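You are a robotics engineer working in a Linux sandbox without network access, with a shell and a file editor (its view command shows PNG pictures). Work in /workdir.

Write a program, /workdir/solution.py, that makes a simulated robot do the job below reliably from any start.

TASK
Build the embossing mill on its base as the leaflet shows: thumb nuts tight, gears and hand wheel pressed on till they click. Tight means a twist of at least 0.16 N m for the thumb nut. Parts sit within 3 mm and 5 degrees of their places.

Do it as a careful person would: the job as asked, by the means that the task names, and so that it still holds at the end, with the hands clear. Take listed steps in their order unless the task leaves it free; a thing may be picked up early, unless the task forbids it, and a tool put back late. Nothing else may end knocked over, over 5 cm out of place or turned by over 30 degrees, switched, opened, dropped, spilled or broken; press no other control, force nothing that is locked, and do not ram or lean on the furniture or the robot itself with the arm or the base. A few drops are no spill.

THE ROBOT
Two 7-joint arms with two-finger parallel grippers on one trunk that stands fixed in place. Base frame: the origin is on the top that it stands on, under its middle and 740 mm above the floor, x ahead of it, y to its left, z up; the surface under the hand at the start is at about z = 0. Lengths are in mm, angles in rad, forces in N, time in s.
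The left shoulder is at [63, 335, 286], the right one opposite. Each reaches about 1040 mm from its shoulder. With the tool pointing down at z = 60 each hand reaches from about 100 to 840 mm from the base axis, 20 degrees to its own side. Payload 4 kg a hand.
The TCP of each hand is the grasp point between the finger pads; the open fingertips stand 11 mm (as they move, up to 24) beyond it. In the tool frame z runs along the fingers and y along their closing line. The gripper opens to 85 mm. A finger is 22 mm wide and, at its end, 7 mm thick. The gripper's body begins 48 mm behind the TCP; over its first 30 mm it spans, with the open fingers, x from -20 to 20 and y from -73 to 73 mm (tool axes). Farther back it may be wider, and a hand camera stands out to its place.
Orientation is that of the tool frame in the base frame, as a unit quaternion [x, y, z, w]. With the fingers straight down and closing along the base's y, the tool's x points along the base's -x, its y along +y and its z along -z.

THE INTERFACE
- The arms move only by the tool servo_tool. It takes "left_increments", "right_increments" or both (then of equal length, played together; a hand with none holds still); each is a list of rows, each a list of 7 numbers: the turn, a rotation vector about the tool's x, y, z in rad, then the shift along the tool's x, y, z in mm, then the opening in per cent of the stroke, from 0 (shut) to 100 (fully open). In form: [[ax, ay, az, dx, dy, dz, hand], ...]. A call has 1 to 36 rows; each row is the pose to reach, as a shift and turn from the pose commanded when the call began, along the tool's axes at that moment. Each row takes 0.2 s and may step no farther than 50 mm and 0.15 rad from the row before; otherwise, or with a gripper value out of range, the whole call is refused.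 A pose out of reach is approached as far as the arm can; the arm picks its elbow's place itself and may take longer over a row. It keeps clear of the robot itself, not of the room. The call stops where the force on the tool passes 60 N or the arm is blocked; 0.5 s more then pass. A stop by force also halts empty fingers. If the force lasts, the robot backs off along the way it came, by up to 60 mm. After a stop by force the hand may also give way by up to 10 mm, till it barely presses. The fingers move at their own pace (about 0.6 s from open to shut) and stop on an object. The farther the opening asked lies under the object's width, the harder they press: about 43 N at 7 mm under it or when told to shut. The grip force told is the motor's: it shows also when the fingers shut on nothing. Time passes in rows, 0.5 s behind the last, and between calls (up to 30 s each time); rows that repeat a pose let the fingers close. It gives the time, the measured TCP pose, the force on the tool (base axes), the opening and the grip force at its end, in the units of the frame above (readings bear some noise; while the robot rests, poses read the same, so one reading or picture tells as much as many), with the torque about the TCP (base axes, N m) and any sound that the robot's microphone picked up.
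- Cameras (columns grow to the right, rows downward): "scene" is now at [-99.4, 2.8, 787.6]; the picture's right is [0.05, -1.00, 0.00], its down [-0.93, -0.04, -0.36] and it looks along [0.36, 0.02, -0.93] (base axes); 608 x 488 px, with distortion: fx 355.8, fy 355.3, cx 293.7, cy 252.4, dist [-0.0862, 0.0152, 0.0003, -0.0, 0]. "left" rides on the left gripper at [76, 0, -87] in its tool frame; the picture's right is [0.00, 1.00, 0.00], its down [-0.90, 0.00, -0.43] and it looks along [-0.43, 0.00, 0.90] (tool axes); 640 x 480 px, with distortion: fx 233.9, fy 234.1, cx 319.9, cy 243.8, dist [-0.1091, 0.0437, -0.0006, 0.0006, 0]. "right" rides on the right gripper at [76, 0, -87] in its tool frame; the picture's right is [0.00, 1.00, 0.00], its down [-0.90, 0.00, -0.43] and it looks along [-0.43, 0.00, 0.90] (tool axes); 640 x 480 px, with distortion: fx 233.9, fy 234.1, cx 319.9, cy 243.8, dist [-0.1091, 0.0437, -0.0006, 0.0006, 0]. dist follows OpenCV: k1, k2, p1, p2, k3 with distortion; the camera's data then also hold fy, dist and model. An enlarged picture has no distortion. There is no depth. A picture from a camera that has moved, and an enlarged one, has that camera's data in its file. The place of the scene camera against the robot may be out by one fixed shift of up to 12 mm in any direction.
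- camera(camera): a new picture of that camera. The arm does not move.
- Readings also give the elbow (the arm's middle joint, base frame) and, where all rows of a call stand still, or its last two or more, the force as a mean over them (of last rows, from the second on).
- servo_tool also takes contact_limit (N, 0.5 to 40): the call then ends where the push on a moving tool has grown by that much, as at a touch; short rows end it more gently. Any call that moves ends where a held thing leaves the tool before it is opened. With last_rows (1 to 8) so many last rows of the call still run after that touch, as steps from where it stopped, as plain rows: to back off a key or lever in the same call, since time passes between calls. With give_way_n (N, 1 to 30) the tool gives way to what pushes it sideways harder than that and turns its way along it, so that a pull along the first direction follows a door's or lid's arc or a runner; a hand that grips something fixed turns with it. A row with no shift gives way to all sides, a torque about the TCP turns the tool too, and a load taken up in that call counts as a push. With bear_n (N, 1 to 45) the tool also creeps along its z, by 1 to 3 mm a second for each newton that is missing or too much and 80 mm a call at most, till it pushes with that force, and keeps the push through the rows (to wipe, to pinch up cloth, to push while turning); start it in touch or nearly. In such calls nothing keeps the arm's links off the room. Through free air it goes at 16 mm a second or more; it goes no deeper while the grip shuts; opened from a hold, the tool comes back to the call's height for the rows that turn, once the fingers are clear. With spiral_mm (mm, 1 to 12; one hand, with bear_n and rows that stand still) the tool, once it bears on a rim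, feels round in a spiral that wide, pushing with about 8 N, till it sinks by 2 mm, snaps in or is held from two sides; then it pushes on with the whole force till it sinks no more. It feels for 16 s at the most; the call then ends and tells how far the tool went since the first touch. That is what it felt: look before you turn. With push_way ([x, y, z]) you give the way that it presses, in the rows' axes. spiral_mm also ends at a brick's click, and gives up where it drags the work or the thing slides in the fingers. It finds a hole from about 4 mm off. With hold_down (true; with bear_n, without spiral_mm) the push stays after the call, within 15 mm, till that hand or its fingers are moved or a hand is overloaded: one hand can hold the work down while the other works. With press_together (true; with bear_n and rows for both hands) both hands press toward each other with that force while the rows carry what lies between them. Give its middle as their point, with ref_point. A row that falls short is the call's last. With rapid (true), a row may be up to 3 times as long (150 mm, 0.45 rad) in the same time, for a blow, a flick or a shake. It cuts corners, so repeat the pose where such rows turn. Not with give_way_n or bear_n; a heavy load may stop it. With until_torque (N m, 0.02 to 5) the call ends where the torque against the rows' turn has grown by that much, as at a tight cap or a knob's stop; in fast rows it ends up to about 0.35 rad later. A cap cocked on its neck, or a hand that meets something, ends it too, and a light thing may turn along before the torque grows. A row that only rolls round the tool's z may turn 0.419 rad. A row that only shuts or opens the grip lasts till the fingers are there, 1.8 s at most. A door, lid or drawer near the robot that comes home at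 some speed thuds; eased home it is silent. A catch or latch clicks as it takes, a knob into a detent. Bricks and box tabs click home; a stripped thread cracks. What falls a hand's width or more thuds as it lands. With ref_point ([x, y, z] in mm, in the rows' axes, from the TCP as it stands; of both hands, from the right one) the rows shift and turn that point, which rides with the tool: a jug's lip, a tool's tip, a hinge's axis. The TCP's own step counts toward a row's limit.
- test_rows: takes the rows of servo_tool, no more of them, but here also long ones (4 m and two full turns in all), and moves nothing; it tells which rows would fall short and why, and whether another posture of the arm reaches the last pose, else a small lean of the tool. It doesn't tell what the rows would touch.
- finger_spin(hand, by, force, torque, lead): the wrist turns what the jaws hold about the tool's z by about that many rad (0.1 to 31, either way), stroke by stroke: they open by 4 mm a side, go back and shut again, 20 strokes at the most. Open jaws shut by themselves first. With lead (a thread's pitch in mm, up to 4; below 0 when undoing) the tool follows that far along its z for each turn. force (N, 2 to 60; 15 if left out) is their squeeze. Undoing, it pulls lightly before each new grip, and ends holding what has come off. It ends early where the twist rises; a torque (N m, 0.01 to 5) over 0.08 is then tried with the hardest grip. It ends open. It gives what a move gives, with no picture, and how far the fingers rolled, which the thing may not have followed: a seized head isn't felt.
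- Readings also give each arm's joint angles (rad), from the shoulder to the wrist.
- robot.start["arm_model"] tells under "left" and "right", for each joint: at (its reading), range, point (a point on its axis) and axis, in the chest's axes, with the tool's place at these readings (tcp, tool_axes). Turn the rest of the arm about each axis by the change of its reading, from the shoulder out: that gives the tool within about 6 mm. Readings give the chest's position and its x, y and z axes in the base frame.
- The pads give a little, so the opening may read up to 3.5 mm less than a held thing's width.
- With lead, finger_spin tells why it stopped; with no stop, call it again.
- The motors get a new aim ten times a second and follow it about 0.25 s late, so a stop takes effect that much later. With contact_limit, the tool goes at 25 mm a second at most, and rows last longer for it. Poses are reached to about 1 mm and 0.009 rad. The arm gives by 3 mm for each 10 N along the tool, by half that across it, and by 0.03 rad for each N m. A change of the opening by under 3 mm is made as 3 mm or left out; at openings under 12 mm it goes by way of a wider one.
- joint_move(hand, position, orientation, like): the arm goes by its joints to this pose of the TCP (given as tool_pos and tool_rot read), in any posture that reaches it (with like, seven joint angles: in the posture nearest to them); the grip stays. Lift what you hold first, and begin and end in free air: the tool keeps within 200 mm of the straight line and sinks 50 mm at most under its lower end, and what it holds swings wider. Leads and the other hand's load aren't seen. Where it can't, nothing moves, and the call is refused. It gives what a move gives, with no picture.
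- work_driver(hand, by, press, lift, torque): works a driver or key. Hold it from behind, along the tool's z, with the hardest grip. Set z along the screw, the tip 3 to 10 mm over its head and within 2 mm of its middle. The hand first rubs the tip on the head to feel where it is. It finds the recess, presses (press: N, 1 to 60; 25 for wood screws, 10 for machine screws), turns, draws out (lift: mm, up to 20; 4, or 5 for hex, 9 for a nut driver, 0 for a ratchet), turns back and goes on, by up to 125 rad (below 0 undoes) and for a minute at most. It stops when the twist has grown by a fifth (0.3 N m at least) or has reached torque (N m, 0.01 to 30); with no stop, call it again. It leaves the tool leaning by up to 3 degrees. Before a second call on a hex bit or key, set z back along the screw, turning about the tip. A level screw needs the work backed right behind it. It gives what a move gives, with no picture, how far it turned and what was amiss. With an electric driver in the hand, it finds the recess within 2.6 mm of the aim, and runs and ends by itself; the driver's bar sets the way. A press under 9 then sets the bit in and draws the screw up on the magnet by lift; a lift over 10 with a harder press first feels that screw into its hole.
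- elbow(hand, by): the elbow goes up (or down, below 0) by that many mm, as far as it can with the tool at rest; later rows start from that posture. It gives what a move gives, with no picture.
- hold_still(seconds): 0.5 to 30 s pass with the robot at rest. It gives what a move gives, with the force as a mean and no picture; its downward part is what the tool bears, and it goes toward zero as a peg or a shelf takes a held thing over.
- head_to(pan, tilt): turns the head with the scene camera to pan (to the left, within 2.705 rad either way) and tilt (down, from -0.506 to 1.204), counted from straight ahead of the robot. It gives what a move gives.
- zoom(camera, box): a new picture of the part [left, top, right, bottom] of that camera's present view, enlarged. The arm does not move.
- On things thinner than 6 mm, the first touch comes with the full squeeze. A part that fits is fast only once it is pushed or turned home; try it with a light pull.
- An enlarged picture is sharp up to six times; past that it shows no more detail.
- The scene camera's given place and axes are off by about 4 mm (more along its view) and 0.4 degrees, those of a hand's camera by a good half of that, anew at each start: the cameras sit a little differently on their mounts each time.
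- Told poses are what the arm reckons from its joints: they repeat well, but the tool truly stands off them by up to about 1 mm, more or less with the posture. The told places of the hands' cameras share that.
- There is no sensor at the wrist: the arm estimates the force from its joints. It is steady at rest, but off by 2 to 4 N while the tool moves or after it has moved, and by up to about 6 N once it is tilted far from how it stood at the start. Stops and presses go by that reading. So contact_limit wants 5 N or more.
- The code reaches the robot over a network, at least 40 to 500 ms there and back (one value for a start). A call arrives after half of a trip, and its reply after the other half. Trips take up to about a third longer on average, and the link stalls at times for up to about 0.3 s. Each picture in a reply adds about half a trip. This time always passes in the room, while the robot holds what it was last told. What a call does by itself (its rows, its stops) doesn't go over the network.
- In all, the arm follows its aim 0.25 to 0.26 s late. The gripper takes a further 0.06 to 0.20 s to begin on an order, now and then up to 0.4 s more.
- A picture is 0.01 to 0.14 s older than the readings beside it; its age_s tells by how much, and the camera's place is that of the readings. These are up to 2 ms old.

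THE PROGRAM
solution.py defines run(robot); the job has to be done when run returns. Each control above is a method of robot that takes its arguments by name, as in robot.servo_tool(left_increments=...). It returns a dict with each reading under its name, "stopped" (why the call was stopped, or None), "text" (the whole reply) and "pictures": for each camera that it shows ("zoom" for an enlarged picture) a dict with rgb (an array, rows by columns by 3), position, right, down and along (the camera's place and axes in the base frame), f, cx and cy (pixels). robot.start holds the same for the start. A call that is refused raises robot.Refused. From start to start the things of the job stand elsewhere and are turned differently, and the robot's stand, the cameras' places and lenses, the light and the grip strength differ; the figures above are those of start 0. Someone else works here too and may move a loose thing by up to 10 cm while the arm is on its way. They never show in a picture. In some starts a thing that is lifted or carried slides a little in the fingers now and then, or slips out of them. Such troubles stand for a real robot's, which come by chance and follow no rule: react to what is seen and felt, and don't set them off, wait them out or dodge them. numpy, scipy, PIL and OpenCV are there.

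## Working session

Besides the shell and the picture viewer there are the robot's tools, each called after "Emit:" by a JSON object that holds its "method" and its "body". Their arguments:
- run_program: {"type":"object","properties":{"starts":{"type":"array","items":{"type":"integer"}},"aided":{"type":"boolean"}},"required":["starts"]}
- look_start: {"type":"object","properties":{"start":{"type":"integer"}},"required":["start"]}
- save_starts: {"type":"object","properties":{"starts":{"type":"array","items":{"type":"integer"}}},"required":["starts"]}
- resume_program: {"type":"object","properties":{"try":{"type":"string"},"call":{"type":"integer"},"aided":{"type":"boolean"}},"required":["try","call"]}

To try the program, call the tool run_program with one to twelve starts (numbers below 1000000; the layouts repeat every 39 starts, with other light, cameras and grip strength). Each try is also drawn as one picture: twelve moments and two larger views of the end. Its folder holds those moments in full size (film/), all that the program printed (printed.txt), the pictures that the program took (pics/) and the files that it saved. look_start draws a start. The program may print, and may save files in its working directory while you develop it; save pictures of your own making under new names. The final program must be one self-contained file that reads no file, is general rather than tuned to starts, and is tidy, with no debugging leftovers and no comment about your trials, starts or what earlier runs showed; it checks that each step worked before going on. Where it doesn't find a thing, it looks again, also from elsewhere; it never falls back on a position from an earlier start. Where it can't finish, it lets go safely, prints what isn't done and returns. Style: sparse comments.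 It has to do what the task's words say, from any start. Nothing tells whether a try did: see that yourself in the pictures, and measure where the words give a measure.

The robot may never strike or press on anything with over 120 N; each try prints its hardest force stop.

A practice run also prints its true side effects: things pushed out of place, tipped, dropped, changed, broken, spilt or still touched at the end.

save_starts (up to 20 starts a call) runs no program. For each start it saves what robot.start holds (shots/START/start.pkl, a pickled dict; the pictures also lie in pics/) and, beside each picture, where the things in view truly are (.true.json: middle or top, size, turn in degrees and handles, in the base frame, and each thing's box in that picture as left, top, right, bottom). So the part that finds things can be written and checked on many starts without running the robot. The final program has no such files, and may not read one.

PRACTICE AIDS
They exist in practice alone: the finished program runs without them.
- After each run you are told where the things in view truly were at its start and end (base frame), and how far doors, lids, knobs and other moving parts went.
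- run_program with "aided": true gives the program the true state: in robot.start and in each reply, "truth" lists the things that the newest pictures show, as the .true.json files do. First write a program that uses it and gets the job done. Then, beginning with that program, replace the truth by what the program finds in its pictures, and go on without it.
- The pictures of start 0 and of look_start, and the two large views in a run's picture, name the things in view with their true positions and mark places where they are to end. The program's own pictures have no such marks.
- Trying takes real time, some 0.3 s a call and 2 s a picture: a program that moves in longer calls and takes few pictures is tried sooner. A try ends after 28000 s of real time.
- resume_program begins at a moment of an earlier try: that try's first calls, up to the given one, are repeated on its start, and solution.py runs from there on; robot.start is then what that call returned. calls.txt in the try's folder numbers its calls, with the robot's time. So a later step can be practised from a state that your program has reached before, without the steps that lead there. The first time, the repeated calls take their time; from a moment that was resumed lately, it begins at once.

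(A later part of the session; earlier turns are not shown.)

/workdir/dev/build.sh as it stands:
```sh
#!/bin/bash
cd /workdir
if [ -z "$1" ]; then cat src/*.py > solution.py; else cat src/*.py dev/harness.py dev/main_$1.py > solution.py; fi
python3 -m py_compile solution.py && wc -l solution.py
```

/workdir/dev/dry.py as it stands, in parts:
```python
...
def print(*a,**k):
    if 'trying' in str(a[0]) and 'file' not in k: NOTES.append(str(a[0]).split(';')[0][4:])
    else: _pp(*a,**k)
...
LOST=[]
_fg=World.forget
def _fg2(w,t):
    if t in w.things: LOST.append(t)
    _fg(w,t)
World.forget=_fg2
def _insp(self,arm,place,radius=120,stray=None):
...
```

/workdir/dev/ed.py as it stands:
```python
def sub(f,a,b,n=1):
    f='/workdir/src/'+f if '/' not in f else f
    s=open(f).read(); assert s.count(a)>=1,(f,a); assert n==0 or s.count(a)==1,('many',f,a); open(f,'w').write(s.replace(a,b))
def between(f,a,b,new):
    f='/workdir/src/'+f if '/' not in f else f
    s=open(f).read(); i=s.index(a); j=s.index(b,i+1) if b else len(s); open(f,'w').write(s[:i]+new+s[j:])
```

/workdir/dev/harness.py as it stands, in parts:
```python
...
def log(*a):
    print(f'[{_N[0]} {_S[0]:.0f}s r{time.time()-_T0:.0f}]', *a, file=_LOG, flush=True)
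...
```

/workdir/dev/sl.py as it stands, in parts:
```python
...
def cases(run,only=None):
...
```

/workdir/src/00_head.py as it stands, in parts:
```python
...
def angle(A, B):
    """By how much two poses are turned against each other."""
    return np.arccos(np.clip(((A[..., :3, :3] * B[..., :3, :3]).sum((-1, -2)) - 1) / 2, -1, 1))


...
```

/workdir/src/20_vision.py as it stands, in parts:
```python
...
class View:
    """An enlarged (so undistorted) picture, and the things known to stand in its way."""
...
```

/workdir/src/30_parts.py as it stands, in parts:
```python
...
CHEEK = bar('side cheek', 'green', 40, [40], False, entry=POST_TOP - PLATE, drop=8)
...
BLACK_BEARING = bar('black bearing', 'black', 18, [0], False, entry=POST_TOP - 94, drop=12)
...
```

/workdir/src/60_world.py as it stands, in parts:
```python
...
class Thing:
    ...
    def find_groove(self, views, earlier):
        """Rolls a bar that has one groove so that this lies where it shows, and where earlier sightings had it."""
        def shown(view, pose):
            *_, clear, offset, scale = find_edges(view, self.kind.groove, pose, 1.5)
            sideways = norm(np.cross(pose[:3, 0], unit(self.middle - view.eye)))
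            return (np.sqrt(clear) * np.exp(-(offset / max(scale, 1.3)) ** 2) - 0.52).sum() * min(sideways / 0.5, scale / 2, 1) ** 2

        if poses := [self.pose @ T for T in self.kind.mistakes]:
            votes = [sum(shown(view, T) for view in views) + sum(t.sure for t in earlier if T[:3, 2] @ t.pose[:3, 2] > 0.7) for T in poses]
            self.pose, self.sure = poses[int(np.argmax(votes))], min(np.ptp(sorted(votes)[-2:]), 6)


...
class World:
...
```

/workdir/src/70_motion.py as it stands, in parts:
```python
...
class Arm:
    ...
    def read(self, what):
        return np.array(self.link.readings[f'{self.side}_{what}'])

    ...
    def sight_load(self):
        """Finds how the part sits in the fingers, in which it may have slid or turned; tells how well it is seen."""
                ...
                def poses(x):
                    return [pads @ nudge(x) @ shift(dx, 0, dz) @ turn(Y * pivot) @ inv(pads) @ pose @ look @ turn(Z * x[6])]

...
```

View /workdir/view/a.jpg

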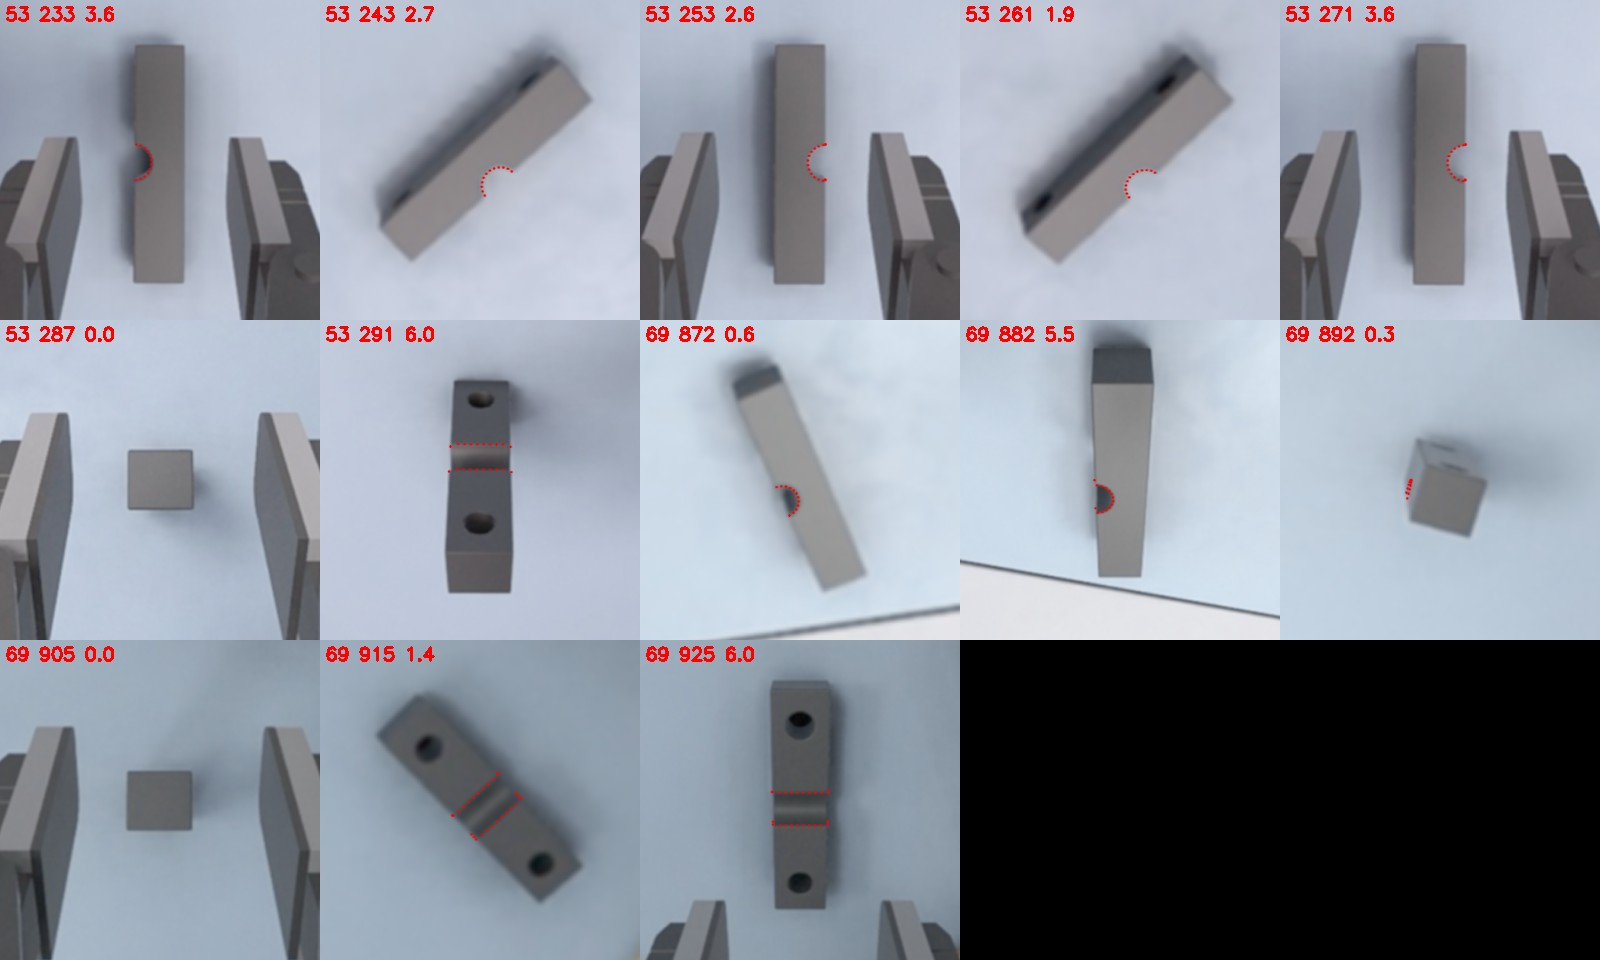

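```bash
cd /workdir; export OMP_NUM_THREADS=1; cat > /tmp/e3.py <<'EOF'
exec(open('/workdir/dev/ed.py').read())
sub('60_world.py', """            self.pose, self.sure = poses[int(np.argmax(votes))], min(np.ptp(sorted(votes)[-2:]), 6)
""", """            votes[0] += 0.2
            self.pose, self.sure = poses[int(np.argmax(votes))], min(np.ptp(sorted(votes)[-2:]), 6)
""")
EOF
python3 /tmp/e3.py
cat >> dev/harness.py <<'EOF'
_fg = Thing.find_groove
def _fg2(t, views, earlier):
    p = t.pose; _fg(t, views, earlier)
    if earlier and earlier[0] is t and angle(p, t.pose) > 1: log('PRINT', 'FLIPPED in hand', round(float(t.sure), 1))
Thing.find_groove = _fg2
EOF
sed -i 's/^_fg=World.forget/_fo=World.forget/; s/^    _fg(w,t)/    _fo(w,t)/; s/^def _fg2(w,t)/def _fo2(w,t)/; s/^World.forget=_fg2/World.forget=_fo2/' dev/dry.py; grep -n "_fo" dev/dry.py
cat /tmp/dry1.txt | cut -c1-400 | tail -4; pkill -f dev/dry.py; dev/build.sh steps; rm -rf bak/src_033pre; cp -r src bak/src_033; cat dev/cfg.txt
python3 - <<'EOF'
import re
exec(open('/workdir/dev/sl.py').read().split("if __name__")[0])
World.memory=[]; Thing.sure=5.0
for d,n,job,arm,p,l in cases('030_start53'):
    if arm.load.kind in (BLACK_BEARING,CHEEK):
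        arm.camera.view=lambda points=None,blockers=(),carrier=None: View(p,arm.camera.correction,blockers); _N[0]=n
        arm.sight_load(); print(arm.load.kind.name, arm.load.sure)
EOF
```

```text
47:_fo=World.forget
48:def _fo2(w,t):
50:    _fo(w,t)
51:World.forget=_fo2
15 75s 471sim 268calls c4 c4 way1s feed:r feed:rt10 side:r side:l+(11s) plai:lr21 whit:l whit:r patt:r blac:rr10 blac:rr10 pres:r pres:l top:r thum:r thum:l(9s) thum:l(8s) thum:lt10 yell:rt76 blue:rt74(9s) hand:rt73
18 58s 452sim 261calls c4 c4 EARLY side cheek way4s feed:l feed:l side:l side:lr3 plai:rr18(8s) whit:r whit:l patt:lt10 blac:lr10 blac:lr10 pres:l pres:r top:r thum:r thum:r thum:rt20 thum:rt20 yell:rt90(8s) blue:rt74 hand:rt73
21 50s 436sim 239calls c4 c4 way2s feed:l feed:l side:r side:rt45r8 plai:rr18 whit:r whit:l patt:lt10 blac:lr10 blac:lr10 pres:l pres:r top:r thum:l thum:r thum:r thum:r yell:rt90 blue:rt74 hand:rt73
30 64s 466sim 272calls c4 c4 EARLY side cheek EARLY black bearing way14s feed:l feed:l side:l side:r plai:rr21 whit:r whit:rt10 patt:r blac:rr10 blac:lr10 pres:l pres:l top:r thum:r thum:rt37 thum:rt10 thum:rt20 yell:rt90 blue:rt73 hand:rt73
2344 solution.py
dict(drop=0, cap=260, tcap=2400, total=8400)
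[103 0s r0] sight_load 0.78 moved [-0.56  0.73 -0.54] [ 0.14 -0.47 -0.02] at [-0.56  0.73 37.05]
side cheek 6
[105 0s r0] sight_load 0.84 moved [-1.96  0.12  0.63] [ 0.11 -0.95  0.04] at [-1.96  0.12 38.22]
side cheek 6
[120 0s r0] sight_load 0.89 moved [-1.02 -0.03 -0.31] [-0.06 -0.44 -0.1 ] at [-1.02 -0.03 33.28]
side cheek 6
[122 0s r0] sight_load 0.87 moved [-1.88  1.49  1.15] [ 0.03 -0.43 -0.07] at [-1.88  1.49 34.74]
side cheek 6
[199 0s r0] sight_load 0.87 moved [-0.15  0.43  0.4 ] [ 0.01 -0.66  0.05] at [-0.16  0.43 22.98]
black bearing 6
[220 0s r0] sight_load 0.86 moved [-0.52 -0.68  1.14] [ 0.01 -0.36 -0.25] at [-0.52 -0.68 24.1 ]
black bearing 6
[222 0s r0] sight_load 0.83 moved [ 0.41 -1.03  0.8 ] [-0.05 -0.85 -0.28] at [ 0.41 -1.03 23.76]
black bearing 6
[237 0s r0] sight_load 0.85 moved [0.2  1.13 0.11] [ 0.05 -0.58 -0.04] at [-2.8   1.13 19.83]
black bearing 6
[275 0s r0] sight_load 0.84 moved [-0.47  0.05 -0.11] [ 0.09  0.07 -0.18] at [-3.48  0.05 19.54]
black bearing 6
[278 0s r0] sight_load 0.9 moved [-2.68 -0.97 -0.16] [ 0.06 -0.53 -0.17] at [-5.68 -0.97 19.49]
black bearing 6
[295 0s r0] PRINT FLIPPED in hand 1.0
[295 0s r0] sight_load 0.87 moved [-1.47 -0.44 -0.11] [109.33   0.77 142.92] at [20.53 -0.44 43.11]
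black bearing 1.0223343585531852
[297 0s r0] PRINT FLIPPED in hand 2.7
[297 0s r0] sight_load 0.83 moved [ 1.94 -1.56 -0.48] [109.11   0.77 143.07] at [23.94 -1.56 42.74]
black bearing 2.6589488007769813
```

```bash
cd /workdir; export OMP_NUM_THREADS=1; (nice -n 19 python3 dev/ups.py 1000 1300 > /tmp/ups1.txt 2>&1 &)
```

```text
(no output)
```

Emit:
{"method": "run_program", "body": {"starts": [42,55,60,61,62,63,64,65,66,67,68,70]}}

```text
start 42: the program ran to its end; ended at 1840 s after 512 calls; force stops 0; side effects: none; picture: runs/033_start42/film.png
truly, at the start (base frame, mm): side cheek middle [161.0, 395.0, 20.0], turned -92.0 degrees; side cheek middle [389.0, 471.0, 20.0], turned -119.0 degrees; white bearing middle [238.0, 273.0, 20.0], turned -82.0 degrees; white bearing middle [73.0, 212.0, 20.0], turned -15.0 degrees; black bearing middle [161.0, 61.0, 9.0], turned -39.0 degrees; black bearing middle [333.0, 346.0, 9.0], turned 69.0 degrees; pressure pad middle [470.0, 174.0, 4.0], turned -121.0 degrees; pressure pad middle [520.0, 282.0, 4.0], turned 175.0 degrees; feed table middle [282.0, 207.0, 28.0], turned -9.0 degrees; feed table middle [534.0, 440.0, 28.0], turned 166.0 degrees; plain roller middle [433.0, -18.0, 22.0], turned -178.0 degrees; patterned roller middle [506.0, -12.0, 22.0], turned -179.0 degrees; top bridge middle [462.0, -357.0, 16.0], turned 107.0 degrees; thumb nut middle [321.0, -351.0, 9.0], turned 106.0 degrees; thumb nut middle [166.0, -107.0, 9.0], turned 44.0 degrees; thumb nut middle [221.0, -145.0, 9.0], turned 27.0 degrees
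truly, at the end (base frame, mm): side cheek middle [298.0, -60.0, 34.0], turned -90.0 degrees; side cheek middle [298.0, 81.0, 34.0], turned -90.0 degrees; white bearing middle [298.0, 81.0, 74.0], turned -90.0 degrees; white bearing middle [298.0, -59.0, 74.0], turned -90.0 degrees; black bearing middle [298.0, -59.0, 103.0], turned -90.0 degrees; black bearing middle [297.0, 81.0, 103.0], turned 90.0 degrees; pressure pad middle [299.0, 81.0, 115.0], turned -90.0 degrees; pressure pad middle [299.0, -60.0, 115.0], turned 91.0 degrees; feed table middle [248.0, 10.0, 42.0], turned -90.0 degrees; feed table middle [348.0, 10.0, 42.0], turned 90.0 degrees; plain roller middle [298.0, -3.0, 54.0], turned -30.0 degrees; patterned roller middle [298.0, 6.0, 93.0], turned -180.0 degrees; top bridge middle [299.0, 10.0, 135.0], turned 90.0 degrees; thumb nut middle [268.0, 80.0, 137.0], turned 109.0 degrees; thumb nut middle [328.0, -60.0, 137.0], turned 48.0 degrees; thumb nut middle [268.0, -60.0, 137.0], turned 26.0 degrees
DONE 1798869398.4326925 1798872658.2407568

start 55: the program ran to its end; ended at 2046 s after 586 calls; force stops 0; side effects: none; picture: runs/033_start55/film.png
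truly, at the start (base frame, mm): side cheek middle [413.0, 41.0, 20.0], turned 86.0 degrees; side cheek middle [147.0, -77.0, 20.0], turned -109.0 degrees; white bearing middle [109.0, 114.0, 20.0], turned -116.0 degrees; white bearing middle [159.0, 362.0, 20.0], turned -173.0 degrees; black bearing middle [406.0, 102.0, 9.0], turned -96.0 degrees; black bearing middle [391.0, 227.0, 9.0], turned 60.0 degrees; pressure pad middle [265.0, 85.0, 4.0], turned -112.0 degrees; pressure pad middle [330.0, 320.0, 4.0], turned 115.0 degrees; feed table middle [506.0, 68.0, 28.0], turned -90.0 degrees; feed table middle [524.0, 241.0, 28.0], turned 88.0 degrees; plain roller middle [431.0, -105.0, 22.0], turned 179.0 degrees; patterned roller middle [504.0, -104.0, 22.0], turned 177.0 degrees; top bridge middle [392.0, -402.0, 16.0], turned 80.0 degrees; thumb nut middle [248.0, -447.0, 9.0], turned 157.0 degrees; thumb nut middle [268.0, -201.0, 9.0], turned 96.0 degrees; thumb nut middle [555.0, -412.0, 9.0], turned -113.0 degrees
truly, at the end (base frame, mm): side cheek middle [298.0, -160.0, 34.0], turned 90.0 degrees; side cheek middle [298.0, -19.0, 34.0], turned -90.0 degrees; white bearing middle [298.0, -19.0, 74.0], turned -90.0 degrees; white bearing middle [298.0, -160.0, 74.0], turned -90.0 degrees; black bearing middle [298.0, -159.0, 103.0], turned -90.0 degrees; black bearing middle [298.0, -19.0, 103.0], turned 90.0 degrees; pressure pad middle [298.0, -19.0, 115.0], turned -90.0 degrees; pressure pad middle [299.0, -160.0, 115.0], turned 90.0 degrees; feed table middle [248.0, -90.0, 42.0], turned -90.0 degrees; feed table middle [348.0, -90.0, 42.0], turned 90.0 degrees; plain roller middle [298.0, -103.0, 54.0], turned -171.0 degrees; patterned roller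 middle [298.0, -94.0, 93.0], turned 0.0 degrees; top bridge middle [297.0, -90.0, 135.0], turned 90.0 degrees; thumb nut middle [328.0, -160.0, 137.0], turned 158.0 degrees; thumb nut middle [268.0, -160.0, 137.0], turned 98.0 degrees; thumb nut middle [328.0, -20.0, 137.0], turned -110.0 degrees
DONE 1798869409.491315 1798873264.896706

start 60: the program ran to its end; ended at 1851 s after 517 calls; force stops 0; side effects: none; picture: runs/033_start60/film.png
truly, at the start (base frame, mm): side cheek middle [139.0, 94.0, 20.0], turned 57.0 degrees; side cheek middle [147.0, -254.0, 20.0], turned -165.0 degrees; white bearing middle [92.0, -126.0, 20.0], turned 17.0 degrees; white bearing middle [287.0, 98.0, 20.0], turned -64.0 degrees; black bearing middle [259.0, 10.0, 9.0], turned -164.0 degrees; black bearing middle [402.0, 110.0, 9.0], turned 96.0 degrees; pressure pad middle [204.0, 264.0, 4.0], turned 151.0 degrees; pressure pad middle [330.0, 196.0, 4.0], turned -33.0 degrees; feed table middle [457.0, 3.0, 28.0], turned -120.0 degrees; feed table middle [519.0, 145.0, 28.0], turned 85.0 degrees; plain roller middle [419.0, -201.0, 22.0], turned 174.0 degrees; patterned roller middle [492.0, -206.0, 22.0], turned 172.0 degrees; top bridge middle [535.0, -494.0, 16.0], turned 178.0 degrees; thumb nut middle [214.0, -321.0, 9.0], turned 4.0 degrees; thumb nut middle [319.0, -358.0, 9.0], turned -20.0 degrees; thumb nut middle [280.0, -560.0, 9.0], turned -103.0 degrees
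truly, at the end (base frame, mm): side cheek middle [298.0, -119.0, 34.0], turned 90.0 degrees; side cheek middle [297.0, -260.0, 34.0], turned 90.0 degrees; white bearing middle [297.0, -260.0, 74.0], turned 90.0 degrees; white bearing middle [298.0, -119.0, 74.0], turned -90.0 degrees; black bearing middle [298.0, -119.0, 103.0], turned -90.0 degrees; black bearing middle [297.0, -260.0, 103.0], turned 90.0 degrees; pressure pad middle [297.0, -260.0, 115.0], turned 90.0 degrees; pressure pad middle [299.0, -120.0, 115.0], turned -90.0 degrees; feed table middle [248.0, -190.0, 42.0], turned -90.0 degrees; feed table middle [348.0, -190.0, 42.0], turned 91.0 degrees; plain roller middle [297.0, -203.0, 54.0], turned 180.0 degrees; patterned roller middle [298.0, -194.0, 93.0], turned -180.0 degrees; top bridge middle [298.0, -190.0, 135.0], turned 90.0 degrees; thumb nut middle [328.0, -120.0, 137.0], turned 52.0 degrees; thumb nut middle [268.0, -260.0, 137.0], turned -18.0 degrees; thumb nut middle [328.0, -260.0, 137.0], turned -100.0 degrees
DONE 1798869410.1562428 1798873079.2152421

start 61: the program ran to its end; ended at 1677 s after 457 calls; force stops 0; side effects: none; picture: runs/033_start61/film.png
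truly, at the start (base frame, mm): side cheek middle [199.0, 454.0, 20.0], turned 17.0 degrees; side cheek middle [364.0, 376.0, 20.0], turned 14.0 degrees; white bearing middle [372.0, 499.0, 20.0], turned -32.0 degrees; white bearing middle [202.0, 244.0, 20.0], turned -62.0 degrees; black bearing middle [363.0, 245.0, 9.0], turned -49.0 degrees; black bearing middle [226.0, 313.0, 9.0], turned -99.0 degrees; pressure pad middle [264.0, 456.0, 4.0], turned -7.0 degrees; pressure pad middle [618.0, 388.0, 4.0], turned 1.0 degrees; feed table middle [503.0, 310.0, 28.0], turned -90.0 degrees; feed table middle [487.0, 514.0, 28.0], turned 153.0 degrees; plain roller middle [415.0, -17.0, 22.0], turned -176.0 degrees; patterned roller middle [487.0, -9.0, 22.0], turned -177.0 degrees; top bridge middle [566.0, -194.0, 16.0], turned 7.0 degrees; thumb nut middle [259.0, -108.0, 9.0], turned -13.0 degrees; thumb nut middle [435.0, -377.0, 9.0], turned -63.0 degrees; thumb nut middle [349.0, -348.0, 9.0], turned -177.0 degrees
truly, at the end (base frame, mm): side cheek middle [298.0, 181.0, 34.0], turned -90.0 degrees; side cheek middle [298.0, 40.0, 34.0], turned 90.0 degrees; white bearing middle [298.0, 40.0, 74.0], turned -90.0 degrees; white bearing middle [298.0, 181.0, 74.0], turned -90.0 degrees; black bearing middle [298.0, 181.0, 103.0], turned -90.0 degrees; black bearing middle [298.0, 40.0, 103.0], turned -90.0 degrees; pressure pad middle [297.0, 181.0, 115.0], turned -90.0 degrees; pressure pad middle [298.0, 40.0, 115.0], turned 90.0 degrees; feed table middle [248.0, 110.0, 42.0], turned -90.0 degrees; feed table middle [348.0, 110.0, 42.0], turned 90.0 degrees; plain roller middle [298.0, 97.0, 54.0], turned -166.0 degrees; patterned roller middle [298.0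, 106.0, 93.0], turned 180.0 degrees; top bridge middle [298.0, 110.0, 135.0], turned -90.0 degrees; thumb nut middle [328.0, 40.0, 137.0], turned -12.0 degrees; thumb nut middle [268.0, 180.0, 137.0], turned -63.0 degrees; thumb nut middle [268.0, 40.0, 137.0], turned -174.0 degrees
DONE 1798869385.7065475 1798872503.3705344

start 62: the program ran to its end; ended at 1579 s after 433 calls; force stops 0; side effects: none; picture: runs/033_start62/film.png
truly, at the start (base frame, mm): side cheek middle [361.0, 135.0, 20.0], turned 118.0 degrees; side cheek middle [442.0, 177.0, 20.0], turned -169.0 degrees; white bearing middle [534.0, 333.0, 20.0], turned -86.0 degrees; white bearing middle [231.0, 417.0, 20.0], turned 14.0 degrees; black bearing middle [92.0, 96.0, 9.0], turned 20.0 degrees; black bearing middle [274.0, 264.0, 9.0], turned 92.0 degrees; pressure pad middle [203.0, 183.0, 4.0], turned -175.0 degrees; pressure pad middle [325.0, 361.0, 4.0], turned 7.0 degrees; feed table middle [503.0, 210.0, 28.0], turned -90.0 degrees; feed table middle [525.0, 428.0, 28.0], turned -29.0 degrees; plain roller middle [437.0, -5.0, 22.0], turned -175.0 degrees; patterned roller middle [509.0, 4.0, 22.0], turned -177.0 degrees; top bridge middle [472.0, -253.0, 16.0], turned -88.0 degrees; thumb nut middle [95.0, -35.0, 9.0], turned 91.0 degrees; thumb nut middle [197.0, -285.0, 9.0], turned 100.0 degrees; thumb nut middle [314.0, -199.0, 9.0], turned -153.0 degrees
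truly, at the end (base frame, mm): side cheek middle [298.0, 81.0, 34.0], turned 90.0 degrees; side cheek middle [298.0, -60.0, 34.0], turned -90.0 degrees; white bearing middle [298.0, 81.0, 74.0], turned -90.0 degrees; white bearing middle [298.0, -60.0, 74.0], turned 90.0 degrees; black bearing middle [298.0, 81.0, 103.0], turned 90.0 degrees; black bearing middle [298.0, -60.0, 103.0], turned 90.0 degrees; pressure pad middle [298.0, 80.0, 115.0], turned -90.0 degrees; pressure pad middle [298.0, -60.0, 115.0], turned 90.0 degrees; feed table middle [248.0, 10.0, 42.0], turned -90.0 degrees; feed table middle [348.0, 10.0, 42.0], turned -90.0 degrees; plain roller middle [298.0, -3.0, 54.0], turned -175.0 degrees; patterned roller middle [298.0, 6.0, 93.0], turned -179.0 degrees; top bridge middle [299.0, 11.0, 135.0], turned -90.0 degrees; thumb nut middle [328.0, -60.0, 137.0], turned 95.0 degrees; thumb nut middle [268.0, -60.0, 137.0], turned 34.0 degrees; thumb nut middle [268.0, 80.0, 137.0], turned -150.0 degrees
DONE 1798869405.5298724 1798871962.9273977

start 63: the program ran to its end; ended at 1763 s after 622 calls; force stops 0; side effects: none; picture: runs/033_start63/film.png
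truly, at the start (base frame, mm): side cheek middle [382.0, 341.0, 20.0], turned -131.0 degrees; side cheek middle [465.0, 415.0, 20.0], turned -88.0 degrees; white bearing middle [136.0, 460.0, 20.0], turned -71.0 degrees; white bearing middle [306.0, 483.0, 20.0], turned 179.0 degrees; black bearing middle [135.0, 50.0, 9.0], turned 127.0 degrees; black bearing middle [243.0, 375.0, 9.0], turned -117.0 degrees; pressure pad middle [620.0, 452.0, 4.0], turned -147.0 degrees; pressure pad middle [152.0, 235.0, 4.0], turned -65.0 degrees; feed table middle [471.0, 267.0, 28.0], turned -91.0 degrees; feed table middle [448.0, 556.0, 28.0], turned -114.0 degrees; plain roller middle [424.0, 94.0, 22.0], turned -174.0 degrees; patterned roller middle [496.0, 104.0, 22.0], turned -175.0 degrees; top bridge middle [451.0, -217.0, 16.0], turned -79.0 degrees; thumb nut middle [336.0, -283.0, 9.0], turned 74.0 degrees; thumb nut middle [387.0, -84.0, 9.0], turned 163.0 degrees; thumb nut middle [297.0, -210.0, 9.0], turned -175.0 degrees
truly, at the end (base frame, mm): side cheek middle [299.0, 180.0, 34.0], turned -90.0 degrees; side cheek middle [298.0, 40.0, 34.0], turned -91.0 degrees; white bearing middle [298.0, 181.0, 74.0], turned -90.0 degrees; white bearing middle [298.0, 41.0, 74.0], turned 90.0 degrees; black bearing middle [298.0, 181.0, 103.0], turned 90.0 degrees; black bearing middle [298.0, 41.0, 103.0], turned -90.0 degrees; pressure pad middle [299.0, 180.0, 115.0], turned -90.0 degrees; pressure pad middle [298.0, 41.0, 115.0], turned -90.0 degrees; feed table middle [349.0, 111.0, 42.0], turned -90.0 degrees; feed table middle [248.0, 110.0, 42.0], turned -90.0 degrees; plain roller middle [298.0, 96.0, 54.0], turned -180.0 degrees; patterned roller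 middle [298.0, 117.0, 93.0], turned 0.0 degrees; top bridge middle [298.0, 110.0, 135.0], turned -89.0 degrees; thumb nut middle [268.0, 180.0, 137.0], turned 75.0 degrees; thumb nut middle [328.0, 180.0, 137.0], turned 166.0 degrees; thumb nut middle [328.0, 40.0, 137.0], turned -173.0 degrees
EXC ): raise RuntimeError('CAP')
                                                                             ^^^^^^^^^^^^^^^^^^^^^^^^^
RuntimeError: CAP
 1798869395.2086785 1798872837.383286

start 64: the program ran to its end; ended at 2278 s after 787 calls; force stops 0; side effects: mill gear1 on the floor; picture: runs/033_start64/film.png
truly, at the start (base frame, mm): side cheek middle [104.0, -36.0, 20.0], turned -129.0 degrees; side cheek middle [60.0, 195.0, 20.0], turned 100.0 degrees; white bearing middle [116.0, 104.0, 20.0], turned 110.0 degrees; black bearing middle [230.0, 399.0, 9.0], turned 118.0 degrees; black bearing middle [159.0, 262.0, 9.0], turned 170.0 degrees; pressure pad middle [409.0, 245.0, 4.0], turned -92.0 degrees; pressure pad middle [437.0, 337.0, 4.0], turned 100.0 degrees; feed table middle [281.0, 205.0, 28.0], turned 36.0 degrees; feed table middle [477.0, 449.0, 28.0], turned -66.0 degrees; plain roller middle [374.0, 10.0, 22.0], turned -167.0 degrees; patterned roller middle [444.0, 29.0, 22.0], turned -168.0 degrees; top bridge middle [448.0, -293.0, 16.0], turned 58.0 degrees; thumb nut middle [323.0, -208.0, 9.0], turned 65.0 degrees; thumb nut middle [225.0, -54.0, 9.0], turned 77.0 degrees; thumb nut middle [39.0, -144.0, 9.0], turned 169.0 degrees; thumb nut middle [186.0, -173.0, 9.0], turned -76.0 degrees
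truly, at the end (base frame, mm): side cheek middle [248.0, 130.0, 34.0], turned 90.0 degrees; side cheek middle [248.0, -10.0, 34.0], turned 90.0 degrees; white bearing middle [248.0, -9.0, 74.0], turned 90.0 degrees; white bearing middle [248.0, 131.0, 74.0], turned 90.0 degrees; black bearing middle [248.0, -9.0, 103.0], turned 90.0 degrees; black bearing middle [248.0, 131.0, 103.0], turned 90.0 degrees; pressure pad middle [249.0, 130.0, 115.0], turned -90.0 degrees; pressure pad middle [249.0, -10.0, 115.0], turned 90.0 degrees; feed table middle [298.0, 60.0, 42.0], turned 90.0 degrees; feed table middle [198.0, 60.0, 42.0], turned -90.0 degrees; plain roller middle [248.0, 46.0, 54.0], turned -180.0 degrees; patterned roller middle [248.0, 67.0, 93.0], turned 0.0 degrees; top bridge middle [247.0, 60.0, 135.0], turned 90.0 degrees; thumb nut middle [278.0, 130.0, 137.0], turned 74.0 degrees; thumb nut middle [218.0, -10.0, 137.0], turned 78.0 degrees; thumb nut middle [218.0, 130.0, 137.0], turned 170.0 degrees
EXC ): raise RuntimeError('CAP')
                                                                             ^^^^^^^^^^^^^^^^^^^^^^^^^
RuntimeError: CAP
 1798869386.5408583 1798873891.8568573

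start 65: the program ran to its end; ended at 61 s after 28 calls; force stops 0; side effects: none; picture: runs/033_start65/film.png
truly, at the start (base frame, mm): side cheek middle [294.0, 178.0, 20.0], turned 80.0 degrees; side cheek middle [324.0, 441.0, 20.0], turned 15.0 degrees; white bearing middle [257.0, 536.0, 20.0], turned 175.0 degrees; white bearing middle [297.0, 338.0, 20.0], turned -62.0 degrees; black bearing middle [377.0, 412.0, 9.0], turned 178.0 degrees; black bearing middle [172.0, 419.0, 9.0], turned -30.0 degrees; pressure pad middle [156.0, 232.0, 4.0], turned 8.0 degrees; pressure pad middle [589.0, 314.0, 4.0], turned -71.0 degrees; feed table middle [448.0, 264.0, 28.0], turned -87.0 degrees; feed table middle [522.0, 495.0, 28.0], turned -140.0 degrees; plain roller middle [373.0, 50.0, 22.0], turned -178.0 degrees; patterned roller middle [446.0, 55.0, 22.0], turned -179.0 degrees; top bridge middle [291.0, -251.0, 16.0], turned -180.0 degrees; thumb nut middle [483.0, -198.0, 9.0], turned -1.0 degrees; thumb nut middle [350.0, -145.0, 9.0], turned -161.0 degrees; thumb nut middle [320.0, -74.0, 9.0], turned -115.0 degrees
truly, at the end (base frame, mm): side cheek middle [294.0, 178.0, 20.0], turned 80.0 degrees; side cheek middle [324.0, 441.0, 20.0], turned 15.0 degrees; white bearing middle [257.0, 536.0, 20.0], turned 175.0 degrees; white bearing middle [297.0, 338.0, 20.0], turned -62.0 degrees; black bearing middle [377.0, 412.0, 9.0], turned 178.0 degrees; black bearing middle [172.0, 419.0, 9.0], turned -30.0 degrees; pressure pad middle [156.0, 232.0, 4.0], turned 8.0 degrees; pressure pad middle [589.0, 314.0, 4.0], turned -71.0 degrees; feed table middle [448.0, 264.0, 28.0], turned -87.0 degrees; feed table middle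 [522.0, 495.0, 28.0], turned -140.0 degrees; plain roller middle [373.0, 50.0, 22.0], turned -178.0 degrees; patterned roller middle [446.0, 55.0, 22.0], turned -179.0 degrees; top bridge middle [291.0, -251.0, 16.0], turned -180.0 degrees; thumb nut middle [483.0, -198.0, 9.0], turned -1.0 degrees; thumb nut middle [350.0, -145.0, 9.0], turned -161.0 degrees; thumb nut middle [320.0, -74.0, 9.0], turned -115.0 degrees
EXC  raise Trouble(f'the base does not fit the pictures of the {arm.side} hand')
<run_path>.Trouble: the base does not fit the pictures of the right hand
 1798869386.3190188 1798869610.6368937

start 66: the program ran to its end; ended at 1573 s after 406 calls; force stops 0; side effects: none; picture: runs/033_start66/film.png
truly, at the start (base frame, mm): side cheek middle [115.0, 23.0, 20.0], turned 56.0 degrees; side cheek middle [206.0, 341.0, 20.0], turned -1.0 degrees; white bearing middle [398.0, 329.0, 20.0], turned -116.0 degrees; white bearing middle [301.0, 463.0, 20.0], turned 43.0 degrees; black bearing middle [308.0, 231.0, 9.0], turned 111.0 degrees; black bearing middle [103.0, 224.0, 9.0], turned -179.0 degrees; pressure pad middle [540.0, 313.0, 4.0], turned -114.0 degrees; pressure pad middle [239.0, 134.0, 4.0], turned 68.0 degrees; feed table middle [503.0, 210.0, 28.0], turned -90.0 degrees; feed table middle [568.0, 434.0, 28.0], turned -22.0 degrees; plain roller middle [416.0, 25.0, 22.0], turned -171.0 degrees; patterned roller middle [487.0, 39.0, 22.0], turned -173.0 degrees; top bridge middle [391.0, -342.0, 16.0], turned -168.0 degrees; thumb nut middle [238.0, -320.0, 9.0], turned 130.0 degrees; thumb nut middle [389.0, -225.0, 9.0], turned -169.0 degrees; thumb nut middle [392.0, -450.0, 9.0], turned 146.0 degrees
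truly, at the end (base frame, mm): side cheek middle [298.0, 81.0, 34.0], turned 90.0 degrees; side cheek middle [298.0, -60.0, 34.0], turned 90.0 degrees; white bearing middle [298.0, 81.0, 74.0], turned -90.0 degrees; white bearing middle [299.0, -60.0, 74.0], turned 90.0 degrees; black bearing middle [298.0, 81.0, 103.0], turned 90.0 degrees; black bearing middle [299.0, -59.0, 103.0], turned -90.0 degrees; pressure pad middle [299.0, 81.0, 115.0], turned -90.0 degrees; pressure pad middle [298.0, -59.0, 115.0], turned 90.0 degrees; feed table middle [248.0, 10.0, 42.0], turned -90.0 degrees; feed table middle [348.0, 10.0, 42.0], turned -90.0 degrees; plain roller middle [298.0, -3.0, 54.0], turned -180.0 degrees; patterned roller middle [298.0, 6.0, 93.0], turned -179.0 degrees; top bridge middle [299.0, 11.0, 135.0], turned -90.0 degrees; thumb nut middle [268.0, -60.0, 137.0], turned 133.0 degrees; thumb nut middle [328.0, 80.0, 137.0], turned -167.0 degrees; thumb nut middle [268.0, 80.0, 137.0], turned 146.0 degrees
DONE 1798869397.8618255 1798872303.4664428

start 67: the program ran to its end; ended at 1657 s after 458 calls; force stops 0; side effects: none; picture: runs/033_start67/film.png
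truly, at the start (base frame, mm): side cheek middle [170.0, 175.0, 20.0], turned 55.0 degrees; side cheek middle [133.0, 97.0, 20.0], turned 118.0 degrees; white bearing middle [158.0, 267.0, 20.0], turned 42.0 degrees; white bearing middle [253.0, 440.0, 20.0], turned 7.0 degrees; black bearing middle [302.0, 311.0, 9.0], turned 75.0 degrees; black bearing middle [420.0, 274.0, 9.0], turned 171.0 degrees; pressure pad middle [340.0, 458.0, 4.0], turned -74.0 degrees; pressure pad middle [257.0, 598.0, 4.0], turned 79.0 degrees; feed table middle [666.0, 413.0, 28.0], turned -79.0 degrees; feed table middle [458.0, 511.0, 28.0], turned 135.0 degrees; plain roller middle [435.0, 73.0, 22.0], turned -170.0 degrees; patterned roller middle [506.0, 88.0, 22.0], turned -172.0 degrees; top bridge middle [560.0, -262.0, 16.0], turned -46.0 degrees; thumb nut middle [109.0, -243.0, 9.0], turned 114.0 degrees; thumb nut middle [366.0, -243.0, 9.0], turned 151.0 degrees; thumb nut middle [215.0, -194.0, 9.0], turned 175.0 degrees
truly, at the end (base frame, mm): side cheek middle [298.0, 40.0, 34.0], turned 90.0 degrees; side cheek middle [298.0, 181.0, 34.0], turned 90.0 degrees; white bearing middle [299.0, 40.0, 74.0], turned 90.0 degrees; white bearing middle [299.0, 181.0, 74.0], turned 90.0 degrees; black bearing middle [299.0, 41.0, 103.0], turned 90.0 degrees; black bearing middle [299.0, 181.0, 103.0], turned 90.0 degrees; pressure pad middle [298.0, 180.0, 115.0], turned -90.0 degrees; pressure pad middle [298.0, 40.0, 115.0], turned 90.0 degrees; feed table middle [247.0, 110.0, 42.0], turned -90.0 degrees; feed table middle [348.0, 110.0, 42.0], turned 90.0 degrees; plain roller middle [298.0, 97.0, 54.0], turned -1.0 degrees; patterned roller middle [299.0, 106.0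, 93.0], turned -179.0 degrees; top bridge middle [298.0, 110.0, 135.0], turned -90.0 degrees; thumb nut middle [268.0, 40.0, 137.0], turned 115.0 degrees; thumb nut middle [328.0, 40.0, 137.0], turned 154.0 degrees; thumb nut middle [268.0, 180.0, 137.0], turned 176.0 degrees
DONE 1798869386.129955 1798872047.7305214

start 68: the program ran to its end; ended at 1699 s after 482 calls; force stops 0; side effects: none; picture: runs/033_start68/film.png
truly, at the start (base frame, mm): side cheek middle [183.0, 42.0, 20.0], turned 153.0 degrees; side cheek middle [539.0, 404.0, 20.0], turned 93.0 degrees; white bearing middle [189.0, 292.0, 20.0], turned 2.0 degrees; white bearing middle [141.0, 416.0, 20.0], turned 177.0 degrees; black bearing middle [400.0, 270.0, 9.0], turned -98.0 degrees; black bearing middle [351.0, 411.0, 9.0], turned 90.0 degrees; pressure pad middle [466.0, 521.0, 4.0], turned -41.0 degrees; pressure pad middle [248.0, 577.0, 4.0], turned -66.0 degrees; feed table middle [495.0, 316.0, 28.0], turned -85.0 degrees; feed table middle [667.0, 387.0, 28.0], turned -6.0 degrees; plain roller middle [437.0, 95.0, 22.0], turned -175.0 degrees; patterned roller middle [509.0, 104.0, 22.0], turned -177.0 degrees; top bridge middle [420.0, -162.0, 16.0], turned -153.0 degrees; thumb nut middle [302.0, -50.0, 9.0], turned 143.0 degrees; thumb nut middle [430.0, -53.0, 9.0], turned 61.0 degrees; thumb nut middle [279.0, -343.0, 9.0], turned 65.0 degrees
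truly, at the end (base frame, mm): side cheek middle [298.0, 40.0, 34.0], turned 90.0 degrees; side cheek middle [298.0, 181.0, 34.0], turned 90.0 degrees; white bearing middle [298.0, 181.0, 74.0], turned 90.0 degrees; white bearing middle [298.0, 40.0, 74.0], turned 90.0 degrees; black bearing middle [298.0, 41.0, 103.0], turned -90.0 degrees; black bearing middle [298.0, 181.0, 103.0], turned 90.0 degrees; pressure pad middle [298.0, 40.0, 115.0], turned -90.0 degrees; pressure pad middle [298.0, 181.0, 115.0], turned -90.0 degrees; feed table middle [348.0, 110.0, 42.0], turned -90.0 degrees; feed table middle [248.0, 111.0, 42.0], turned 90.0 degrees; plain roller middle [298.0, 97.0, 54.0], turned -1.0 degrees; patterned roller middle [298.0, 106.0, 93.0], turned -179.0 degrees; top bridge middle [298.0, 110.0, 135.0], turned -90.0 degrees; thumb nut middle [328.0, 40.0, 137.0], turned 147.0 degrees; thumb nut middle [268.0, 180.0, 137.0], turned 63.0 degrees; thumb nut middle [268.0, 40.0, 137.0], turned 69.0 degrees
DONE 1798869397.8127458 1798872326.977146

start 70: the program ran to its end; ended at 1869 s after 465 calls; force stops 0; side effects: none; picture: runs/033_start70/film.png
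truly, at the start (base frame, mm): side cheek middle [284.0, 88.0, 20.0], turned 54.0 degrees; side cheek middle [396.0, 188.0, 20.0], turned 116.0 degrees; white bearing middle [309.0, 280.0, 20.0], turned 0.0 degrees; white bearing middle [450.0, 349.0, 20.0], turned -108.0 degrees; black bearing middle [492.0, -13.0, 9.0], turned 58.0 degrees; black bearing middle [107.0, 125.0, 9.0], turned 76.0 degrees; pressure pad middle [155.0, 229.0, 4.0], turned 104.0 degrees; pressure pad middle [192.0, 133.0, 4.0], turned -3.0 degrees; feed table middle [490.0, 182.0, 28.0], turned -97.0 degrees; feed table middle [608.0, 251.0, 28.0], turned 137.0 degrees; plain roller middle [406.0, -177.0, 22.0], turned -174.0 degrees; patterned roller middle [478.0, -167.0, 22.0], turned -176.0 degrees; top bridge middle [510.0, -506.0, 16.0], turned -29.0 degrees; thumb nut middle [139.0, -41.0, 9.0], turned 140.0 degrees; thumb nut middle [627.0, -347.0, 9.0], turned -177.0 degrees; thumb nut middle [277.0, -200.0, 9.0], turned 107.0 degrees
truly, at the end (base frame, mm): side cheek middle [298.0, -19.0, 34.0], turned 90.0 degrees; side cheek middle [299.0, -160.0, 34.0], turned 90.0 degrees; white bearing middle [299.0, -160.0, 74.0], turned -90.0 degrees; white bearing middle [298.0, -19.0, 74.0], turned -90.0 degrees; black bearing middle [299.0, -160.0, 103.0], turned -90.0 degrees; black bearing middle [298.0, -19.0, 103.0], turned 90.0 degrees; pressure pad middle [299.0, -160.0, 115.0], turned 90.0 degrees; pressure pad middle [298.0, -19.0, 115.0], turned -90.0 degrees; feed table middle [348.0, -90.0, 42.0], turned -90.0 degrees; feed table middle [247.0, -90.0, 42.0], turned 90.0 degrees; plain roller middle [298.0, -103.0, 54.0], turned -177.0 degrees; patterned roller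 middle [298.0, -94.0, 93.0], turned -179.0 degrees; top bridge middle [298.0, -90.0, 135.0], turned -89.0 degrees; thumb nut middle [328.0, -20.0, 137.0], turned 141.0 degrees; thumb nut middle [268.0, -20.0, 137.0], turned -175.0 degrees; thumb nut middle [328.0, -160.0, 137.0], turned 93.0 degrees
DONE 1798869408.4171832 1798872881.999005
```

```bash
cd /workdir; dev/s 033 150 | cut -c1-200 | head -150
```

```text
## 033_start42
  4 side c@75: [75 SEARCH] sp
  5 plain @145: OFF160[0.7, -0.06, 1.16, -3.03, 0.74, 0.01]
  7 white @177: sp
  10 black@225: sp
  12 press@257: sp
  13 top b@273: sp
  14 thumb@290: sp OFF311[0.84, -0.88, -1.94, -0.75, 0.27, -0.7]
  15 thumb@311: sp
  16 thumb@333: OFF348[0.84, -0.9, -1.04, 6.53, 0.15, -0.68] [348 SQUARE [  1.44   4.28  30.77 150.66  86.]
  18 yello@380: sp
  20 hand @427: [427 SEARCH]
## 033_start55
  0 way@33: RELOC
  2 feed t@90: [95 something is in way of fingers at feed t]
  3 side c@122: sp
  4 side c@139: sp
  5 plain @156: [156 SEARCH]
  6 white @188: [198 left fingers]
  9 black @261: thud268 [268 left fingers] sp
  10 black@296: [306 SHOVE [336.66  18.5   11.57]] sp
  11 press@338: sp
  12 press@354: sp
  13 top b@370: sp
  16 thumb@426: OFF441[0.87, -1.04, -0.93, 6.91, -0.28, -0.4] [441 SQUARE [   4.36   -0.09   30.7  -176.42 ]
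  17 thumb@453: OFF483[0.86, 0.12, 0.74, 6.9, -0.38, 0.1] [483 SQUARE [ -4.08 -13.04  33.23 -98.45 128.]
  20 hand @539: [550 hand wheel left fingers]
## 033_start60
  2 feed t@48: [53 something is in way of fingers at feed t] RELOC SL72(0.43 -1,3,-0d) SL74(0.43 3,6,17d) [76 left arm fell short: None] SL77(0.47 -6,5,
  3 side c@152: sp
  4 side c@171: sp
  8 patter@235: sp
  9 black @252: sp
  10 black@267: sp
  12 press@299: sp
  13 top b@316: sp
  14 thumb@332: [341 left fingers] sp
  18 yello@437: sp
  19 blue @459: sp
  20 hand @482: sp
## 033_start61
  4 side c@85: [85 SEARCH] SL139(0.8 1,-1,5d) sp
  5 plain @147: OFF162[0.62, -0.37, 1.14, -2.96, 1.35, 0.0]
  9 black @210: sp
  10 black@226: sp
  12 press@261: sp
  16 thumb@333: OFF348[0.83, -0.43, 1.15, 6.55, -0.45, -0.78] [348 SQUARE [ -1.49   2.62  29.63 162.94 -67.]
  19 blue @405: sp
  20 hand @429: [452 LEAN ar: 33 N] [453 LEAN ar: 52 N] [454 LEAN ar: 57 N]
## 033_start62
  1 feed t@29: SL38(0.75 1,6,-1d)
  4 side c@75: sp
  7 white @122: sp
  9 black @154: sp
  10 black@171: sp
  13 top b@220: sp
  14 thumb@236: OFF251[0.87, 0.22, 1.31, 6.42, -0.51, -0.04] [251 SQUARE [   0.89   -3.32   29.66 -122.2  ]
  16 thumb@282: [290 left fingers] OFF317[0.86, -0.26, 0.27, 7.33, -0.32, -0.33] [317 SQUARE [   1.11    0.63   30.42 -151.75 ]
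  17 thumb@330: sp OFF348[0.82, -0.31, -0.43, 7.0, 0.32, -0.29] [348 SQUARE [  6.     6.32  29.68 156.8   64.]
## 033_start63
  4 side c@77: sp
  7 white @125: [125 SEARCH]
  9 black @191: sp
  10 black@206: sp sp OFF225[0.88, -1.88, 0.19, -1.5, 0.17, -0.39]
  12 press@241: sp
  13 top b@258: sp
  17 thumb@332: sp OFF349[0.85, -0.16, 0.18, 6.26, -0.15, -0.67] [349 SQUARE [   4.64   -1.06   31.05 -176.41 ]
  18 yello@361: [361 SEARCH] [414 left hand has no room] [415 left hand has no room] [415 yellow gear is not on its seat] [425 SEARCH] [511 yellow gear 
## 033_start64
  3 side c@60: [68 left fingers] [81 left arm has no free way] [89 has slid too far in fingers] thud91 [91 left fingers] sp
  4 side c@120: RELOC SL128(-0.0 0,0,0d) [128 is not where fingers expected it] RELOC SL149(-0.0 0,0,0d) [149 is not where fingers expected it] RELOC SL
  7 white @239: [239 SEARCH]
  8 patter@299: [307 patterned roller left fingers]
  9 black @335: thud342 [342 left fingers]
  10 black@372: sp
  11 press@390: sp
  12 press@406: sp
  17 thumb@499: OFF514[0.86, 0.24, 0.49, 7.06, -0.4, 0.26] [514 SQUARE [ -7.12 -12.56  32.87 -80.8  140.]
  18 yello@526: [584 yellow gear is not on its seat] [643 left arm has no free way] [644 left arm has no free way] [644 yellow gear is not on its seat] 
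## 033_start65
  : !!un_path>.Trouble: the base does not fit the pictures of the right hand
## 033_start66
  4 side c@81: RELOC
  5 plain @110: OFF126[0.63, 0.34, 1.62, -3.4, 1.31, 0.0]
  6 white @126: sp
  9 black @173: sp
  10 black@189: sp sp
  12 press@223: sp
  13 top b@242: sp OFF258[0.54, 0.43, 2.0, -0.97, 0.42, -0.49]
  14 thumb@258: sp OFF279[0.88, -0.5, 2.05, -0.38, -0.69, -0.3]
## 033_start67
  3 side c@64: sp
  4 side c@82: sp
  7 white @130: sp
  10 black@177: sp
  11 press@194: sp
  12 press@210: [210 SEARCH] sp
  14 thumb@278: OFF293[0.88, 0.55, 1.07, 6.6, -0.43, 0.22] [293 SQUARE [ -2.13  -2.85  31.36 -85.51 148.]
  17 thumb@344: OFF374[0.84, -0.3, -0.88, 6.84, 0.27, -0.34] [374 SQUARE [  2.98   7.74  30.9  145.27  83.]
## 033_start68
  1 feed t@30: SL39(0.81 -0,5,-1d)
  2 feed t@45: RELOC sp
  4 side c@96: sp
  7 white @147: [147 SEARCH]
  8 patter@207: [207 SEARCH]
  9 black @239: sp
  10 black@254: sp
  11 press@270: sp
  12 press@286: thud294 [294 left fingers] sp
  17 thumb@395: sp OFF412[0.85, 0.86, 0.65, 6.29, -0.7, 0.32] [412 SQUARE [   1.97    1.4    31.01   65.73 ]
  18 yello@424: FALSE
## 033_start70
  2 feed t@48: SL57(0.74 -0,7,-1d)
  3 side c@63: sp
  6 white @112: sp
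  7 white @127: sp
  8 patter@144: SL152(0.54 1,-3,-0d)
  9 black @160: sp
  10 black@176: sp
  12 press@208: sp
  13 top b@224: sp
  15 thumb@260: [268 left fingers] OFF295[0.89, -0.42, 1.05, 6.82, -0.21, 0.17] [295 SQUARE [  -1.05   -4.53   31.12 -121.89 ]
  16 thumb@309: OFF325[0.85, 0.2, 0.32, 7.5, -0.56, 0.22] [325 SQUARE [ -7.95 -16.21  29.97 -80.48 139.]
  17 thumb@338: RELOC OFF369[0.81, -0.07, 0.14, 7.94, 0.43, -0.02] [369 SQUARE [  7.94 -15.37  14.27 -91.12  52.]
  18 yello@381: sp
  20 hand @430: sp
```

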